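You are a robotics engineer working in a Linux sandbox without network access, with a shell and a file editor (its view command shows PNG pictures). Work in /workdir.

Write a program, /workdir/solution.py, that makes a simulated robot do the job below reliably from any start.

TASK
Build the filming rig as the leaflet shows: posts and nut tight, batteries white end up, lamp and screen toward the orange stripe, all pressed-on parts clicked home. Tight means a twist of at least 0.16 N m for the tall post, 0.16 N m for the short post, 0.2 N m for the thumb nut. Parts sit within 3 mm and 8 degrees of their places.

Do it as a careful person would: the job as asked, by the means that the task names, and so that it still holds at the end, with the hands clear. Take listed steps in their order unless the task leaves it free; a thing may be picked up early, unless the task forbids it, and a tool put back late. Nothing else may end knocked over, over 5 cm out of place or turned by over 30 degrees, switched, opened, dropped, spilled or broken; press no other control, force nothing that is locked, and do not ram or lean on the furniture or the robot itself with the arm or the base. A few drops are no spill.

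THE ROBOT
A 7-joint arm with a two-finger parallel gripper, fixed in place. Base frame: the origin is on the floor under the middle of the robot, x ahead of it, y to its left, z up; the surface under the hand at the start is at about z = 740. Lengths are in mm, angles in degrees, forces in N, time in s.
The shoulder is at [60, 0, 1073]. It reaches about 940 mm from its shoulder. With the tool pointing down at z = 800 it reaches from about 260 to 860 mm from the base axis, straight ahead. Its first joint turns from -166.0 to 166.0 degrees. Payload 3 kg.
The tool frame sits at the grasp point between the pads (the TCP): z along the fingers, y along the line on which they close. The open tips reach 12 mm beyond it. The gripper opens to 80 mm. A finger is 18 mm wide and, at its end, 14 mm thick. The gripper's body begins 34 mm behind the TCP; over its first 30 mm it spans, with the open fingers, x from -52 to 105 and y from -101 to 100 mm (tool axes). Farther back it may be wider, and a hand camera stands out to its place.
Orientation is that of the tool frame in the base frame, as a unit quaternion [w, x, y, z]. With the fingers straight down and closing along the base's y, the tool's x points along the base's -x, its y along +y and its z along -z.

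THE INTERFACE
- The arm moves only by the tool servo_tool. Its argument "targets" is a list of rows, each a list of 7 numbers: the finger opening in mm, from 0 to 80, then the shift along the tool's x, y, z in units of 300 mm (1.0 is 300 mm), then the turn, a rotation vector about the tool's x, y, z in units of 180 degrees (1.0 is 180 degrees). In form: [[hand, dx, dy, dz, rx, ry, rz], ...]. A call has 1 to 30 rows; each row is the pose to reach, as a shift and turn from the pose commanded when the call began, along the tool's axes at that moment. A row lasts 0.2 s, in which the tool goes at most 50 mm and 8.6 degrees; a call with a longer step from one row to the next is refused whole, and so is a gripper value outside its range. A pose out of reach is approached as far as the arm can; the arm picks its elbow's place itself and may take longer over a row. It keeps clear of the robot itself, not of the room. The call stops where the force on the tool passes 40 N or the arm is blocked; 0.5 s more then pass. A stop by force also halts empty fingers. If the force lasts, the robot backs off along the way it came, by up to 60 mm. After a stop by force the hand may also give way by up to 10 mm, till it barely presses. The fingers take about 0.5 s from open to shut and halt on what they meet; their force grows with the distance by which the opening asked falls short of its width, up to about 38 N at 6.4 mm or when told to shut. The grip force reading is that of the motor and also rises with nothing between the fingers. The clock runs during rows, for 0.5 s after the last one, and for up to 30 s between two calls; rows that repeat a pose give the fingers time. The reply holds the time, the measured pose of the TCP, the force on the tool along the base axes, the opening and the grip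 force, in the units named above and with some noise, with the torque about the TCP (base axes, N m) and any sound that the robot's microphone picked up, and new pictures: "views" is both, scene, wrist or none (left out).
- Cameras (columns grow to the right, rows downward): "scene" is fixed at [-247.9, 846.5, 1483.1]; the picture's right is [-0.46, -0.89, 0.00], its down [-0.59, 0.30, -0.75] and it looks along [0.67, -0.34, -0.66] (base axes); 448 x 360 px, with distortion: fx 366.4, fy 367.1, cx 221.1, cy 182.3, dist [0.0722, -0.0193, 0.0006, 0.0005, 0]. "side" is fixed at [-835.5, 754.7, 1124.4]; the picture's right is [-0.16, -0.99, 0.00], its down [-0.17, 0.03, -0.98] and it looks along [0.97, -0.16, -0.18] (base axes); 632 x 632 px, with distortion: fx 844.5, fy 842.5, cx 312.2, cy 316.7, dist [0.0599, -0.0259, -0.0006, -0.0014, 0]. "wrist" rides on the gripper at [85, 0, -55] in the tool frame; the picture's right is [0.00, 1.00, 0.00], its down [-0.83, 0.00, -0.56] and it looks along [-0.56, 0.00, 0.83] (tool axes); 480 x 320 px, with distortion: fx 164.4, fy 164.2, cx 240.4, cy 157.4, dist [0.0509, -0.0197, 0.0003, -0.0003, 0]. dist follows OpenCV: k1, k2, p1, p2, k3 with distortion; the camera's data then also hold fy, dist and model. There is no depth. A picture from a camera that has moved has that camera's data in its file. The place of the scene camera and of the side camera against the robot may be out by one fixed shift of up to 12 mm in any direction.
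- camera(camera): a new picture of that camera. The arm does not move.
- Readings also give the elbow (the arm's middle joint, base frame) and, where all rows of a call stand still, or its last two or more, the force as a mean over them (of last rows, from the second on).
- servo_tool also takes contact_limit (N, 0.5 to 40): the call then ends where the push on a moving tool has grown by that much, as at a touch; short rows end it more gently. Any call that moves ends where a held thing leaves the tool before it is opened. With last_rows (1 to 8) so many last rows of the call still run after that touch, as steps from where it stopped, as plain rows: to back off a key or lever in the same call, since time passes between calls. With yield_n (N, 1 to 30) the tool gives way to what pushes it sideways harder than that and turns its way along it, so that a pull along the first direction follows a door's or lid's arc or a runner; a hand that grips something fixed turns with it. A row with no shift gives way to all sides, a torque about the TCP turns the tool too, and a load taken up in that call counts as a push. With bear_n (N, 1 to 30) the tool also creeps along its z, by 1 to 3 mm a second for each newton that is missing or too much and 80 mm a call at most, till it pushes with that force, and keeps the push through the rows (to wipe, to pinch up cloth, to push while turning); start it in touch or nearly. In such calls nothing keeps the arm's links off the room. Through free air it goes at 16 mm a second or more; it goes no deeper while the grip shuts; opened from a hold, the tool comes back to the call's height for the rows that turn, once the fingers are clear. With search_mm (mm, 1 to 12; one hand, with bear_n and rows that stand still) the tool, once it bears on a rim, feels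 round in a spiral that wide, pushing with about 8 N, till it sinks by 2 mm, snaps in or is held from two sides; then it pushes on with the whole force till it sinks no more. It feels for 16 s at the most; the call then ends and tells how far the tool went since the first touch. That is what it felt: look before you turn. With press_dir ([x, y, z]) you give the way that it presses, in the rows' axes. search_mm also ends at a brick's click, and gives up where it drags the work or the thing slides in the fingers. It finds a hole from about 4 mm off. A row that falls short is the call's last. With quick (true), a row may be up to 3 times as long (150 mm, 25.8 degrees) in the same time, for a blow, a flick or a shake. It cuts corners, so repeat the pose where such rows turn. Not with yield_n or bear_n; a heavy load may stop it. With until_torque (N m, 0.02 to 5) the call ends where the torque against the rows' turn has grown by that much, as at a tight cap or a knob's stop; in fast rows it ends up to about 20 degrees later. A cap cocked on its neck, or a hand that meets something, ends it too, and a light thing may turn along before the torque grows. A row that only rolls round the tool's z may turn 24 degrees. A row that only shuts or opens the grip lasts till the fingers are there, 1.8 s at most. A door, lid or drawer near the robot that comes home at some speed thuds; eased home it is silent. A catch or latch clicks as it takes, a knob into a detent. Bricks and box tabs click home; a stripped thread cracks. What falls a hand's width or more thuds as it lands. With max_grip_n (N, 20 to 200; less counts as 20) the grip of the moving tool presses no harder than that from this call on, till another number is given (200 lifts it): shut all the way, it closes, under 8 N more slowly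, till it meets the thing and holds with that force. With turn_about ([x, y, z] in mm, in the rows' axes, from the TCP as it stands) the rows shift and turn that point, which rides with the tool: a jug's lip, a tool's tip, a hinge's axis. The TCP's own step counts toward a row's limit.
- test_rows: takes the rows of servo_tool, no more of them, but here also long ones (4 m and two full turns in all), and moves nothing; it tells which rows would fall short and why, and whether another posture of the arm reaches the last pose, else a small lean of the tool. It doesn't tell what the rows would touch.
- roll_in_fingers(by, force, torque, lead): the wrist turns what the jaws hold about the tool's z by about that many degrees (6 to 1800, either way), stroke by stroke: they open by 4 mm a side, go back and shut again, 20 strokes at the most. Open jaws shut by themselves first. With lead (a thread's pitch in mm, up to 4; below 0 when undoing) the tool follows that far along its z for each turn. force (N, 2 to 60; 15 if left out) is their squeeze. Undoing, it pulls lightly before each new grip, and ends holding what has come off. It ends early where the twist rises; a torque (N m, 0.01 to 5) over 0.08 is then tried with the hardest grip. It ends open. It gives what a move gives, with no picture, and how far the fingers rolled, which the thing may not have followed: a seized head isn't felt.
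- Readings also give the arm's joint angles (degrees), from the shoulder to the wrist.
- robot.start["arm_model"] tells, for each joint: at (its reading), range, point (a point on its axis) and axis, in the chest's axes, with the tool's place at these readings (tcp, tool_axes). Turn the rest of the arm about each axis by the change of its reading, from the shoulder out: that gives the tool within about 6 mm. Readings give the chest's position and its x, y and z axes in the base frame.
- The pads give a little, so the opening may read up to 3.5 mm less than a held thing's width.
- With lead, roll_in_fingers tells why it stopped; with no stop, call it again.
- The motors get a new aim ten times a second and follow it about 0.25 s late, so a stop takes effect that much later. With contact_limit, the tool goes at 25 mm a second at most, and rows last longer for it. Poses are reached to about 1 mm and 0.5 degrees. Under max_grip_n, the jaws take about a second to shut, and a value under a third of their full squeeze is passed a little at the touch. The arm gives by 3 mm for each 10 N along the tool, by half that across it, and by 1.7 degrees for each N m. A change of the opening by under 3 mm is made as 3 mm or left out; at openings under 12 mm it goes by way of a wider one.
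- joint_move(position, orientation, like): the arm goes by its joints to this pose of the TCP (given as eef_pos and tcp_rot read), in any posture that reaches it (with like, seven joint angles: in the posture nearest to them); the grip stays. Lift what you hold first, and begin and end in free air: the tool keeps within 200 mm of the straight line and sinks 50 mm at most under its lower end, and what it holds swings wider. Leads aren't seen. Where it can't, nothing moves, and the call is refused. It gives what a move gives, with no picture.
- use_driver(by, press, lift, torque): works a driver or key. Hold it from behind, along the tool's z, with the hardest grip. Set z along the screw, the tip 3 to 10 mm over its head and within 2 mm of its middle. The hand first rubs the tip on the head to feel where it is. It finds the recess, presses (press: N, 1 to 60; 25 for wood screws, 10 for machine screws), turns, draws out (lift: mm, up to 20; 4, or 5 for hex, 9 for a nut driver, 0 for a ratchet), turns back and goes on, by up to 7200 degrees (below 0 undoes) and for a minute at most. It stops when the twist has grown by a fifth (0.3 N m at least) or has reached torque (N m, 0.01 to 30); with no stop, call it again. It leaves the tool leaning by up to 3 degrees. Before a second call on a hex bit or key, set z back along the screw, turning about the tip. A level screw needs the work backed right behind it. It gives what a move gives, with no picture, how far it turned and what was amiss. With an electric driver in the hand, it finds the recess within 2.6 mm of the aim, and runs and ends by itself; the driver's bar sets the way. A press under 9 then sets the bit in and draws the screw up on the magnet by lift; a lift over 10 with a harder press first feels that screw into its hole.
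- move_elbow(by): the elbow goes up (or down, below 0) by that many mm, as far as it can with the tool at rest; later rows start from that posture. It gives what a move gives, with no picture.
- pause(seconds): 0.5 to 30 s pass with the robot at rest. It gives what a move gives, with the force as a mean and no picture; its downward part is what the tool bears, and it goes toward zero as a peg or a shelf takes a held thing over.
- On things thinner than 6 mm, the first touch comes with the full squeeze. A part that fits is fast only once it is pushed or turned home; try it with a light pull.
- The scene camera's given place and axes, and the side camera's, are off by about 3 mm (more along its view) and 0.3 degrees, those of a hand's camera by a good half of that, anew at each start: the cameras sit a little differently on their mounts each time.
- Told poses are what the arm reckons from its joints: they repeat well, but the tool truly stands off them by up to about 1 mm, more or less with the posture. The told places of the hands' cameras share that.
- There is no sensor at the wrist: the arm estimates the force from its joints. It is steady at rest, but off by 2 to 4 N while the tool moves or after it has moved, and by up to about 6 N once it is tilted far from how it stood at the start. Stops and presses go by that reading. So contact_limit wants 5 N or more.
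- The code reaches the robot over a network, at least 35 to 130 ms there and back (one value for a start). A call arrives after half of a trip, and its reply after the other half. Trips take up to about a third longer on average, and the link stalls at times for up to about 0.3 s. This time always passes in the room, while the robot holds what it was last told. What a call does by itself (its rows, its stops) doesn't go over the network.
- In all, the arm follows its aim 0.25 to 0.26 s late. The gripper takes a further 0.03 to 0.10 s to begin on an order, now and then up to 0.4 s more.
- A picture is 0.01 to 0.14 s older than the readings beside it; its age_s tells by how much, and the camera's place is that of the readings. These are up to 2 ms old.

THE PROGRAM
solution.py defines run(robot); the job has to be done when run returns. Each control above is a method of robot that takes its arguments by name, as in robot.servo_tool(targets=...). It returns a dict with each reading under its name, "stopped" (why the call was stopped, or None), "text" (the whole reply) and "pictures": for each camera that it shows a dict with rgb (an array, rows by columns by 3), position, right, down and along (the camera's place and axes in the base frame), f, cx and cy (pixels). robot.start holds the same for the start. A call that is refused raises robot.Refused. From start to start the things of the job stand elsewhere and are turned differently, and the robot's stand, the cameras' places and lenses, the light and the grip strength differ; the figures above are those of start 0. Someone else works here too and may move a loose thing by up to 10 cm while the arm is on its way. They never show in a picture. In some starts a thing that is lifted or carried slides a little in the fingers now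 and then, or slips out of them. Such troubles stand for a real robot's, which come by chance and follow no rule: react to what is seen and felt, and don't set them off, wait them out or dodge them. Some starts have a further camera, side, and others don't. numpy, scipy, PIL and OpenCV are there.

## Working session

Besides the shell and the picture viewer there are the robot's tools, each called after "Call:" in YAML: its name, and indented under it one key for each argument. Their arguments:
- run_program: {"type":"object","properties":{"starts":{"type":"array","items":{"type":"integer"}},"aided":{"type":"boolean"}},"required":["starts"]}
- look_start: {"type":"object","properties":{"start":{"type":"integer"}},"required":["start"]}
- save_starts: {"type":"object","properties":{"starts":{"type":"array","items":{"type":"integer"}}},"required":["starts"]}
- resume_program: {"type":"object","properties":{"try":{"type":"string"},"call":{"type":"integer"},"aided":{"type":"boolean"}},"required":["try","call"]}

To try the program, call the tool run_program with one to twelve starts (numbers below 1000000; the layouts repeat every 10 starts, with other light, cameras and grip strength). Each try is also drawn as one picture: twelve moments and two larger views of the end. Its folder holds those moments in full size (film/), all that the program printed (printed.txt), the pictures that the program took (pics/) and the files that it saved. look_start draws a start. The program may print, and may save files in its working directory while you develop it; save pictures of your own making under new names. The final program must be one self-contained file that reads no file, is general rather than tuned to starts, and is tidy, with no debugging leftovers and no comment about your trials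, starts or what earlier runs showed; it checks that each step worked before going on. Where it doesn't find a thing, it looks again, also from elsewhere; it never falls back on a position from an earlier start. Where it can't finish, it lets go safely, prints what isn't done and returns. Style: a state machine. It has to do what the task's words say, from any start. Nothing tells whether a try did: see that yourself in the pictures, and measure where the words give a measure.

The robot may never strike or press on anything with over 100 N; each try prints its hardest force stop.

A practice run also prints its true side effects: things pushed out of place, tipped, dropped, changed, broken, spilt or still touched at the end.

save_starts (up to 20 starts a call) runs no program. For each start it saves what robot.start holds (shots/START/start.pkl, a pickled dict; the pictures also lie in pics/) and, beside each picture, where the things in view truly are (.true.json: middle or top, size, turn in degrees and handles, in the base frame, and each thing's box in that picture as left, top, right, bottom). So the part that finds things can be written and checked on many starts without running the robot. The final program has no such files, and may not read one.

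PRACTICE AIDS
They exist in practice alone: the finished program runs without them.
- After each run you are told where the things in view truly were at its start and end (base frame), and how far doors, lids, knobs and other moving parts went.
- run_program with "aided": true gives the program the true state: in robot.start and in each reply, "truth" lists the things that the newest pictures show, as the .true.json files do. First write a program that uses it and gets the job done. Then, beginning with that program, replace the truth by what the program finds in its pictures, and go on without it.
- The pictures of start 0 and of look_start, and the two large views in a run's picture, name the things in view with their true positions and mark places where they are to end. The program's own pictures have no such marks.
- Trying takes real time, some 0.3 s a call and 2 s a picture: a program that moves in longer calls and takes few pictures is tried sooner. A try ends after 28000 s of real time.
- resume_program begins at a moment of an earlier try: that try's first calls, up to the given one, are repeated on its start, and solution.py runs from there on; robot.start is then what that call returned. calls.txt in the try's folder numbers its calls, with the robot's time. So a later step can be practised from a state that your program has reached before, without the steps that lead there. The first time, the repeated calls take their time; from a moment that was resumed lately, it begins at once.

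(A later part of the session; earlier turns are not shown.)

Call:
run_program:
  starts: [81,87,80,82,83,84,85,86,89]
  aided: true

```text
start 81: the program ran to its end; ended at 1533 s after 642 calls; force stops 0; side effects: none; picture: runs/042_start81/film.png
truly, at the start (base frame, mm): rig plate middle [515.0, 620.0, 757.0], turned -61.0 degrees; phone cradle middle [151.0, 801.0, 788.0], turned -86.0 degrees; smartphone middle [813.0, 439.0, 781.0], turned -51.0 degrees; microphone middle [772.0, 342.0, 795.0], turned -51.0 degrees; lamp filter middle [775.0, 409.0, 790.0], turned -51.0 degrees; battery middle [703.0, 427.0, 770.0], turned -51.0 degrees; battery middle [734.0, 388.0, 770.0], turned -51.0 degrees; tall post middle [252.0, 750.0, 776.0], turned 121.0 degrees; short post middle [422.0, 368.0, 764.0], turned 156.0 degrees; thumb nut middle [331.0, 487.0, 749.0], turned 156.0 degrees; video lamp middle [378.0, 834.0, 777.0], turned -52.0 degrees; battery cover middle [201.0, 653.0, 749.0], turned -44.0 degrees; top clamp middle [431.0, 498.0, 751.0], turned -63.0 degrees; microphone holder middle [605.0, 401.0, 762.0], turned -29.0 degrees; windscreen middle [710.0, 293.0, 762.0], turned -10.0 degrees
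truly, at the end (base frame, mm): rig plate middle [504.0, 583.0, 757.0], turned -50.0 degrees; phone cradle middle [503.0, 581.0, 799.0], turned -50.0 degrees; smartphone middle [519.0, 596.0, 798.0], turned -49.0 degrees; microphone middle [599.0, 486.0, 855.0], turned -35.0 degrees; lamp filter middle [408.0, 677.0, 861.0], turned -50.0 degrees; battery middle [417.0, 707.0, 873.0], turned 40.0 degrees; battery middle [438.0, 682.0, 873.0], turned 36.0 degrees; tall post middle [425.0, 692.0, 788.0], turned 89.0 degrees; short post middle [599.0, 486.0, 775.0], turned 151.0 degrees; thumb nut middle [488.0, 569.0, 772.0], turned -90.0 degrees; video lamp middle [422.0, 690.0, 849.0], turned -50.0 degrees; battery cover middle [428.0, 695.0, 896.0], turned -49.0 degrees; top clamp middle [523.0, 598.0, 838.0], turned -50.0 degrees; microphone holder middle [599.0, 486.0, 809.0], turned -20.0 degrees; windscreen middle [599.0, 486.0, 899.0], turned 2.0 degrees; parts block middle [761.0, 417.0, 752.0], turned -50.0 degrees
filter, insert: the filter did not go in
The rig is built.

start 87: the program ran to its end; ended at 1381 s after 533 calls; force stops 0; side effects: none; picture: runs/042_start87/film.png
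truly, at the start (base frame, mm): rig plate middle [660.0, 150.0, 757.0], turned -90.0 degrees; phone cradle middle [604.0, 525.0, 788.0], turned -86.0 degrees; smartphone middle [805.0, -193.0, 781.0], turned -59.0 degrees; microphone middle [751.0, -284.0, 795.0], turned -59.0 degrees; lamp filter middle [763.0, -218.0, 790.0], turned -59.0 degrees; battery middle [694.0, -190.0, 770.0], turned -59.0 degrees; battery middle [720.0, -233.0, 770.0], turned -59.0 degrees; tall post middle [602.0, 363.0, 776.0], turned 99.0 degrees; short post middle [386.0, 18.0, 764.0], turned 84.0 degrees; thumb nut middle [475.0, 265.0, 749.0], turned 78.0 degrees; video lamp middle [675.0, 384.0, 777.0], turned -106.0 degrees; battery cover middle [497.0, 347.0, 749.0], turned -123.0 degrees; top clamp middle [542.0, 236.0, 751.0], turned -107.0 degrees; microphone holder middle [536.0, -109.0, 762.0], turned -85.0 degrees; windscreen middle [410.0, -151.0, 762.0], turned -70.0 degrees
truly, at the end (base frame, mm): rig plate middle [658.0, 151.0, 757.0], turned -90.0 degrees; phone cradle middle [655.0, 152.0, 799.0], turned -90.0 degrees; smartphone middle [678.0, 152.0, 798.0], turned -90.0 degrees; microphone middle [667.0, 17.0, 855.0], turned -31.0 degrees; lamp filter middle [646.0, 287.0, 861.0], turned -90.0 degrees; battery middle [673.0, 302.0, 873.0], turned -14.0 degrees; battery middle [673.0, 270.0, 873.0], turned -2.0 degrees; tall post middle [668.0, 286.0, 788.0], turned 100.0 degrees; short post middle [668.0, 16.0, 775.0], turned 87.0 degrees; thumb nut middle [636.0, 152.0, 772.0], turned 162.0 degrees; video lamp middle [665.0, 286.0, 849.0], turned -90.0 degrees; battery cover middle [672.0, 286.0, 896.0], turned -90.0 degrees; top clamp middle [682.0,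 152.0, 838.0], turned -90.0 degrees; microphone holder middle [668.0, 16.0, 809.0], turned -71.0 degrees; windscreen middle [667.0, 17.0, 899.0], turned -40.0 degrees; leaflet middle [858.0, 162.0, 873.0], turned -92.0 degrees
The rig is built.

start 80: the program ran to its end; ended at 1433 s after 603 calls; force stops 0; side effects: none; picture: runs/042_start80/film.png
truly, at the start (base frame, mm): rig plate middle [494.0, 590.0, 757.0], turned -41.0 degrees; phone cradle middle [188.0, 840.0, 788.0], turned -18.0 degrees; smartphone middle [778.0, 441.0, 781.0], turned -46.0 degrees; microphone middle [746.0, 340.0, 795.0], turned -46.0 degrees; lamp filter middle [744.0, 407.0, 790.0], turned -46.0 degrees; battery middle [670.0, 419.0, 770.0], turned -46.0 degrees; battery middle [704.0, 383.0, 770.0], turned -46.0 degrees; tall post middle [308.0, 758.0, 776.0], turned 128.0 degrees; short post middle [467.0, 385.0, 764.0], turned 115.0 degrees; thumb nut middle [343.0, 506.0, 749.0], turned 169.0 degrees; video lamp middle [348.0, 834.0, 777.0], turned -63.0 degrees; battery cover middle [249.0, 557.0, 749.0], turned -57.0 degrees; top clamp middle [423.0, 461.0, 751.0], turned -35.0 degrees; microphone holder middle [566.0, 308.0, 762.0], turned -35.0 degrees; windscreen middle [698.0, 268.0, 762.0], turned -76.0 degrees
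truly, at the end (base frame, mm): rig plate middle [494.0, 590.0, 757.0], turned -41.0 degrees; phone cradle middle [492.0, 588.0, 799.0], turned -41.0 degrees; smartphone middle [507.0, 606.0, 798.0], turned -41.0 degrees; microphone middle [601.0, 509.0, 855.0], turned -10.0 degrees; lamp filter middle [384.0, 669.0, 861.0], turned -41.0 degrees; battery middle [389.0, 700.0, 873.0], turned -8.0 degrees; battery middle [413.0, 680.0, 873.0], turned 49.0 degrees; tall post middle [398.0, 687.0, 788.0], turned 118.0 degrees; short post middle [602.0, 509.0, 775.0], turned 120.0 degrees; thumb nut middle [479.0, 574.0, 772.0], turned -72.0 degrees; video lamp middle [396.0, 684.0, 849.0], turned -41.0 degrees; battery cover middle [401.0, 690.0, 896.0], turned -40.0 degrees; top clamp middle [509.0, 608.0, 838.0], turned -41.0 degrees; microphone holder middle [602.0, 509.0, 809.0], turned -18.0 degrees; windscreen middle [601.0, 509.0, 899.0], turned -57.0 degrees; parts block middle [730.0, 414.0, 752.0], turned -43.0 degrees
The rig is built.

start 82: the program ran to its end; ended at 1436 s after 590 calls; force stops 0; side effects: none; picture: runs/042_start82/film.png
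truly, at the start (base frame, mm): rig plate middle [473.0, 589.0, 757.0], turned -43.0 degrees; phone cradle middle [172.0, 745.0, 788.0], turned -71.0 degrees; smartphone middle [743.0, 474.0, 781.0], turned -42.0 degrees; microphone middle [717.0, 372.0, 795.0], turned -42.0 degrees; lamp filter middle [710.0, 438.0, 790.0], turned -42.0 degrees; battery middle [636.0, 446.0, 770.0], turned -42.0 degrees; battery middle [673.0, 412.0, 770.0], turned -42.0 degrees; tall post middle [452.0, 772.0, 776.0], turned 120.0 degrees; short post middle [563.0, 322.0, 764.0], turned 105.0 degrees; thumb nut middle [323.0, 544.0, 749.0], turned 131.0 degrees; video lamp middle [353.0, 820.0, 777.0], turned -59.0 degrees; battery cover middle [278.0, 792.0, 749.0], turned -25.0 degrees; top clamp middle [412.0, 458.0, 751.0], turned -47.0 degrees; microphone holder middle [632.0, 339.0, 762.0], turned -32.0 degrees; windscreen middle [668.0, 204.0, 762.0], turned -49.0 degrees; parts block middle [710.0, 438.0, 752.0], turned -42.0 degrees
truly, at the end (base frame, mm): rig plate middle [473.0, 588.0, 757.0], turned -43.0 degrees; phone cradle middle [472.0, 586.0, 799.0], turned -42.0 degrees; smartphone middle [487.0, 603.0, 798.0], turned -43.0 degrees; microphone middle [579.0, 504.0, 855.0], turned -28.0 degrees; lamp filter middle [366.0, 671.0, 861.0], turned -43.0 degrees; battery middle [372.0, 700.0, 873.0], turned 47.0 degrees; battery middle [395.0, 678.0, 873.0], turned 47.0 degrees; tall post middle [381.0, 687.0, 788.0], turned 94.0 degrees; short post middle [579.0, 504.0, 775.0], turned 126.0 degrees; thumb nut middle [458.0, 572.0, 772.0], turned -108.0 degrees; video lamp middle [378.0, 684.0, 849.0], turned -43.0 degrees; battery cover middle [383.0, 690.0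, 896.0], turned -43.0 degrees; top clamp middle [490.0, 606.0, 838.0], turned -43.0 degrees; microphone holder middle [579.0, 504.0, 809.0], turned -15.0 degrees; windscreen middle [579.0, 504.0, 899.0], turned -17.0 degrees; parts block middle [702.0, 436.0, 752.0], turned -42.0 degrees
The rig is built.

start 83: the program ran to its end; ended at 1421 s after 566 calls; force stops 0; side effects: none; picture: runs/042_start83/film.png
truly, at the start (base frame, mm): rig plate middle [511.0, 604.0, 757.0], turned -39.0 degrees; phone cradle middle [233.0, 826.0, 788.0], turned -95.0 degrees; smartphone middle [817.0, 451.0, 781.0], turned -53.0 degrees; microphone middle [773.0, 355.0, 795.0], turned -53.0 degrees; lamp filter middle [779.0, 422.0, 790.0], turned -53.0 degrees; battery middle [706.0, 443.0, 770.0], turned -53.0 degrees; battery middle [737.0, 403.0, 770.0], turned -53.0 degrees; tall post middle [291.0, 740.0, 776.0], turned 133.0 degrees; short post middle [510.0, 305.0, 764.0], turned 115.0 degrees; thumb nut middle [322.0, 546.0, 749.0], turned 145.0 degrees; video lamp middle [381.0, 827.0, 777.0], turned -19.0 degrees; battery cover middle [327.0, 615.0, 749.0], turned -52.0 degrees; top clamp middle [387.0, 520.0, 751.0], turned -34.0 degrees; microphone holder middle [540.0, 404.0, 762.0], turned -70.0 degrees; windscreen middle [613.0, 359.0, 762.0], turned -83.0 degrees
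truly, at the end (base frame, mm): rig plate middle [510.0, 604.0, 757.0], turned -39.0 degrees; phone cradle middle [508.0, 602.0, 799.0], turned -39.0 degrees; smartphone middle [521.0, 620.0, 798.0], turned -39.0 degrees; microphone middle [620.0, 527.0, 855.0], turned -9.0 degrees; lamp filter middle [397.0, 680.0, 861.0], turned -39.0 degrees; battery middle [401.0, 710.0, 873.0], turned 5.0 degrees; battery middle [426.0, 689.0, 873.0], turned 27.0 degrees; tall post middle [411.0, 697.0, 788.0], turned 126.0 degrees; short post middle [621.0, 526.0, 775.0], turned 121.0 degrees; thumb nut middle [496.0, 587.0, 772.0], turned -96.0 degrees; video lamp middle [409.0, 694.0, 849.0], turned -39.0 degrees; battery cover middle [414.0, 700.0, 896.0], turned -39.0 degrees; top clamp middle [524.0, 623.0, 838.0], turned -39.0 degrees; microphone holder middle [621.0, 526.0, 809.0], turned -79.0 degrees; windscreen middle [620.0, 527.0, 899.0], turned -33.0 degrees; parts block middle [782.0, 406.0, 752.0], turned -53.0 degrees
The rig is built.

start 84: the program ran to its end; ended at 1751 s after 751 calls; force stops 0; side effects: none; picture: runs/042_start84/film.png
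truly, at the start (base frame, mm): rig plate middle [530.0, 577.0, 757.0], turned -40.0 degrees; phone cradle middle [183.0, 769.0, 788.0], turned -78.0 degrees; smartphone middle [788.0, 418.0, 781.0], turned -56.0 degrees; microphone middle [739.0, 324.0, 795.0], turned -56.0 degrees; lamp filter middle [748.0, 391.0, 790.0], turned -56.0 degrees; battery middle [677.0, 415.0, 770.0], turned -56.0 degrees; battery middle [705.0, 374.0, 770.0], turned -56.0 degrees; tall post middle [426.0, 786.0, 776.0], turned 131.0 degrees; short post middle [477.0, 420.0, 764.0], turned 170.0 degrees; thumb nut middle [332.0, 511.0, 749.0], turned 136.0 degrees; video lamp middle [353.0, 835.0, 777.0], turned -21.0 degrees; battery cover middle [353.0, 725.0, 749.0], turned -39.0 degrees; top clamp middle [431.0, 455.0, 751.0], turned -77.0 degrees; microphone holder middle [482.0, 351.0, 762.0], turned -61.0 degrees; windscreen middle [572.0, 229.0, 762.0], turned -36.0 degrees
truly, at the end (base frame, mm): rig plate middle [530.0, 576.0, 757.0], turned -40.0 degrees; phone cradle middle [528.0, 573.0, 799.0], turned -40.0 degrees; smartphone middle [543.0, 591.0, 798.0], turned -39.0 degrees; microphone middle [640.0, 498.0, 855.0], turned -39.0 degrees; lamp filter middle [418.0, 653.0, 861.0], turned -39.0 degrees; battery middle [422.0, 683.0, 873.0], turned 51.0 degrees; battery middle [447.0, 662.0, 873.0], turned 46.0 degrees; tall post middle [433.0, 670.0, 788.0], turned 111.0 degrees; short post middle [640.0, 497.0, 775.0], turned -169.0 degrees; thumb nut middle [516.0, 559.0, 772.0], turned -102.0 degrees; video lamp middle [430.0, 667.0, 849.0], turned -39.0 degrees; battery cover middle [435.0, 673.0, 896.0], turned -40.0 degrees; top clamp middle [545.0, 594.0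, 838.0], turned -41.0 degrees; microphone holder middle [640.0, 497.0, 809.0], turned -72.0 degrees; windscreen middle [640.0, 498.0, 899.0], turned -32.0 degrees; parts block middle [740.0, 389.0, 752.0], turned -55.0 degrees
phone, check: the phone sits off its place
phone, check: the phone sits off its place
phone, check: the phone sits off its place
The rig is built.

start 85: the program ran to its end; ended at 1477 s after 591 calls; force stops 0; side effects: none; picture: runs/042_start85/film.png
truly, at the start (base frame, mm): rig plate middle [508.0, 594.0, 757.0], turned -52.0 degrees; phone cradle middle [193.0, 822.0, 788.0], turned -55.0 degrees; smartphone middle [810.0, 438.0, 781.0], turned -38.0 degrees; microphone middle [792.0, 334.0, 795.0], turned -38.0 degrees; lamp filter middle [780.0, 400.0, 790.0], turned -38.0 degrees; battery middle [705.0, 401.0, 770.0], turned -38.0 degrees; battery middle [745.0, 371.0, 770.0], turned -38.0 degrees; tall post middle [315.0, 687.0, 776.0], turned 123.0 degrees; short post middle [552.0, 375.0, 764.0], turned 145.0 degrees; thumb nut middle [325.0, 550.0, 749.0], turned 155.0 degrees; video lamp middle [355.0, 826.0, 777.0], turned -34.0 degrees; battery cover middle [211.0, 642.0, 749.0], turned -45.0 degrees; top clamp middle [431.0, 485.0, 751.0], turned -46.0 degrees; microphone holder middle [453.0, 328.0, 762.0], turned -34.0 degrees; windscreen middle [641.0, 189.0, 762.0], turned -48.0 degrees
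truly, at the end (base frame, mm): rig plate middle [516.0, 572.0, 757.0], turned -51.0 degrees; phone cradle middle [513.0, 571.0, 799.0], turned -51.0 degrees; smartphone middle [530.0, 586.0, 798.0], turned -51.0 degrees; microphone middle [608.0, 474.0, 855.0], turned -21.0 degrees; lamp filter middle [422.0, 669.0, 861.0], turned -51.0 degrees; battery middle [431.0, 698.0, 873.0], turned 9.0 degrees; battery middle [451.0, 673.0, 873.0], turned 39.0 degrees; tall post middle [438.0, 683.0, 788.0], turned 102.0 degrees; short post middle [609.0, 474.0, 775.0], turned 157.0 degrees; thumb nut middle [499.0, 558.0, 772.0], turned -95.0 degrees; video lamp middle [435.0, 681.0, 849.0], turned -51.0 degrees; battery cover middle [441.0, 686.0, 896.0], turned -50.0 degrees; top clamp middle [534.0, 588.0, 838.0], turned -50.0 degrees; microphone holder middle [609.0, 474.0, 809.0], turned -40.0 degrees; windscreen middle [608.0, 474.0, 899.0], turned -21.0 degrees; parts block middle [771.0, 398.0, 752.0], turned -38.0 degrees
The rig is built.

start 86: the program ran to its end; ended at 1646 s after 648 calls; force stops 0; side effects: none; picture: runs/042_start86/film.png
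truly, at the start (base frame, mm): rig plate middle [527.0, 611.0, 757.0], turned -48.0 degrees; phone cradle middle [173.0, 778.0, 788.0], turned -81.0 degrees; smartphone middle [792.0, 434.0, 781.0], turned -33.0 degrees; microphone middle [783.0, 329.0, 795.0], turned -33.0 degrees; lamp filter middle [766.0, 394.0, 790.0], turned -33.0 degrees; battery middle [691.0, 389.0, 770.0], turned -33.0 degrees; battery middle [733.0, 362.0, 770.0], turned -33.0 degrees; tall post middle [263.0, 745.0, 776.0], turned 148.0 degrees; short post middle [606.0, 392.0, 764.0], turned 129.0 degrees; thumb nut middle [313.0, 488.0, 749.0], turned 102.0 degrees; video lamp middle [382.0, 790.0, 777.0], turned -47.0 degrees; battery cover middle [255.0, 552.0, 749.0], turned -43.0 degrees; top clamp middle [342.0, 580.0, 751.0], turned -53.0 degrees; microphone holder middle [581.0, 344.0, 762.0], turned -29.0 degrees; windscreen middle [658.0, 315.0, 762.0], turned -38.0 degrees
truly, at the end (base frame, mm): rig plate middle [530.0, 587.0, 757.0], turned -43.0 degrees; phone cradle middle [528.0, 586.0, 799.0], turned -43.0 degrees; smartphone middle [544.0, 603.0, 798.0], turned -43.0 degrees; microphone middle [635.0, 502.0, 855.0], turned -13.0 degrees; lamp filter middle [423.0, 671.0, 861.0], turned -43.0 degrees; battery middle [429.0, 701.0, 873.0], turned 2.0 degrees; battery middle [453.0, 679.0, 873.0], turned 45.0 degrees; tall post middle [438.0, 687.0, 788.0], turned 106.0 degrees; short post middle [635.0, 502.0, 775.0], turned 133.0 degrees; thumb nut middle [515.0, 571.0, 772.0], turned -141.0 degrees; video lamp middle [436.0, 684.0, 849.0], turned -43.0 degrees; battery cover middle [441.0, 690.0, 896.0], turned -43.0 degrees; top clamp middle [546.0, 606.0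, 838.0], turned -43.0 degrees; microphone holder middle [635.0, 502.0, 809.0], turned -13.0 degrees; windscreen middle [635.0, 502.0, 899.0], turned -22.0 degrees; parts block middle [756.0, 392.0, 752.0], turned -33.0 degrees
The rig is built.

start 89: the program ran to its end; ended at 1657 s after 661 calls; force stops 0; side effects: none; picture: runs/042_start89/film.png
truly, at the start (base frame, mm): rig plate middle [515.0, 628.0, 757.0], turned -48.0 degrees; phone cradle middle [166.0, 841.0, 788.0], turned -22.0 degrees; smartphone middle [801.0, 413.0, 781.0], turned -59.0 degrees; microphone middle [748.0, 322.0, 795.0], turned -59.0 degrees; lamp filter middle [760.0, 388.0, 790.0], turned -59.0 degrees; battery middle [691.0, 416.0, 770.0], turned -59.0 degrees; battery middle [716.0, 373.0, 770.0], turned -59.0 degrees; tall post middle [344.0, 743.0, 776.0], turned 152.0 degrees; short post middle [544.0, 307.0, 764.0], turned 135.0 degrees; thumb nut middle [276.0, 573.0, 749.0], turned 158.0 degrees; video lamp middle [370.0, 821.0, 777.0], turned -41.0 degrees; battery cover middle [212.0, 614.0, 749.0], turned -15.0 degrees; top clamp middle [426.0, 435.0, 751.0], turned -58.0 degrees; microphone holder middle [608.0, 323.0, 762.0], turned -52.0 degrees; windscreen middle [680.0, 266.0, 762.0], turned -31.0 degrees
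truly, at the end (base frame, mm): rig plate middle [513.0, 600.0, 757.0], turned -40.0 degrees; phone cradle middle [512.0, 598.0, 799.0], turned -40.0 degrees; smartphone middle [527.0, 616.0, 798.0], turned -40.0 degrees; microphone middle [624.0, 521.0, 855.0], turned -9.0 degrees; lamp filter middle [403.0, 676.0, 861.0], turned -40.0 degrees; battery middle [407.0, 707.0, 873.0], turned -8.0 degrees; battery middle [431.0, 687.0, 873.0], turned 50.0 degrees; tall post middle [416.0, 694.0, 788.0], turned 144.0 degrees; short post middle [623.0, 521.0, 775.0], turned 148.0 degrees; thumb nut middle [499.0, 583.0, 772.0], turned -105.0 degrees; video lamp middle [414.0, 691.0, 849.0], turned -40.0 degrees; battery cover middle [419.0, 697.0, 896.0], turned -40.0 degrees; top clamp middle [529.0, 618.0, 838.0], turned -40.0 degrees; microphone holder middle [623.0, 521.0, 809.0], turned -31.0 degrees; windscreen middle [624.0, 521.0, 899.0], turned -12.0 degrees; parts block middle [748.0, 400.0, 752.0], turned -54.0 degrees
short post, carry: the arm was stopped on its way: stopped in row 4: the held thing left the tool; the commanded pose is now the measured one
The rig is built.
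```

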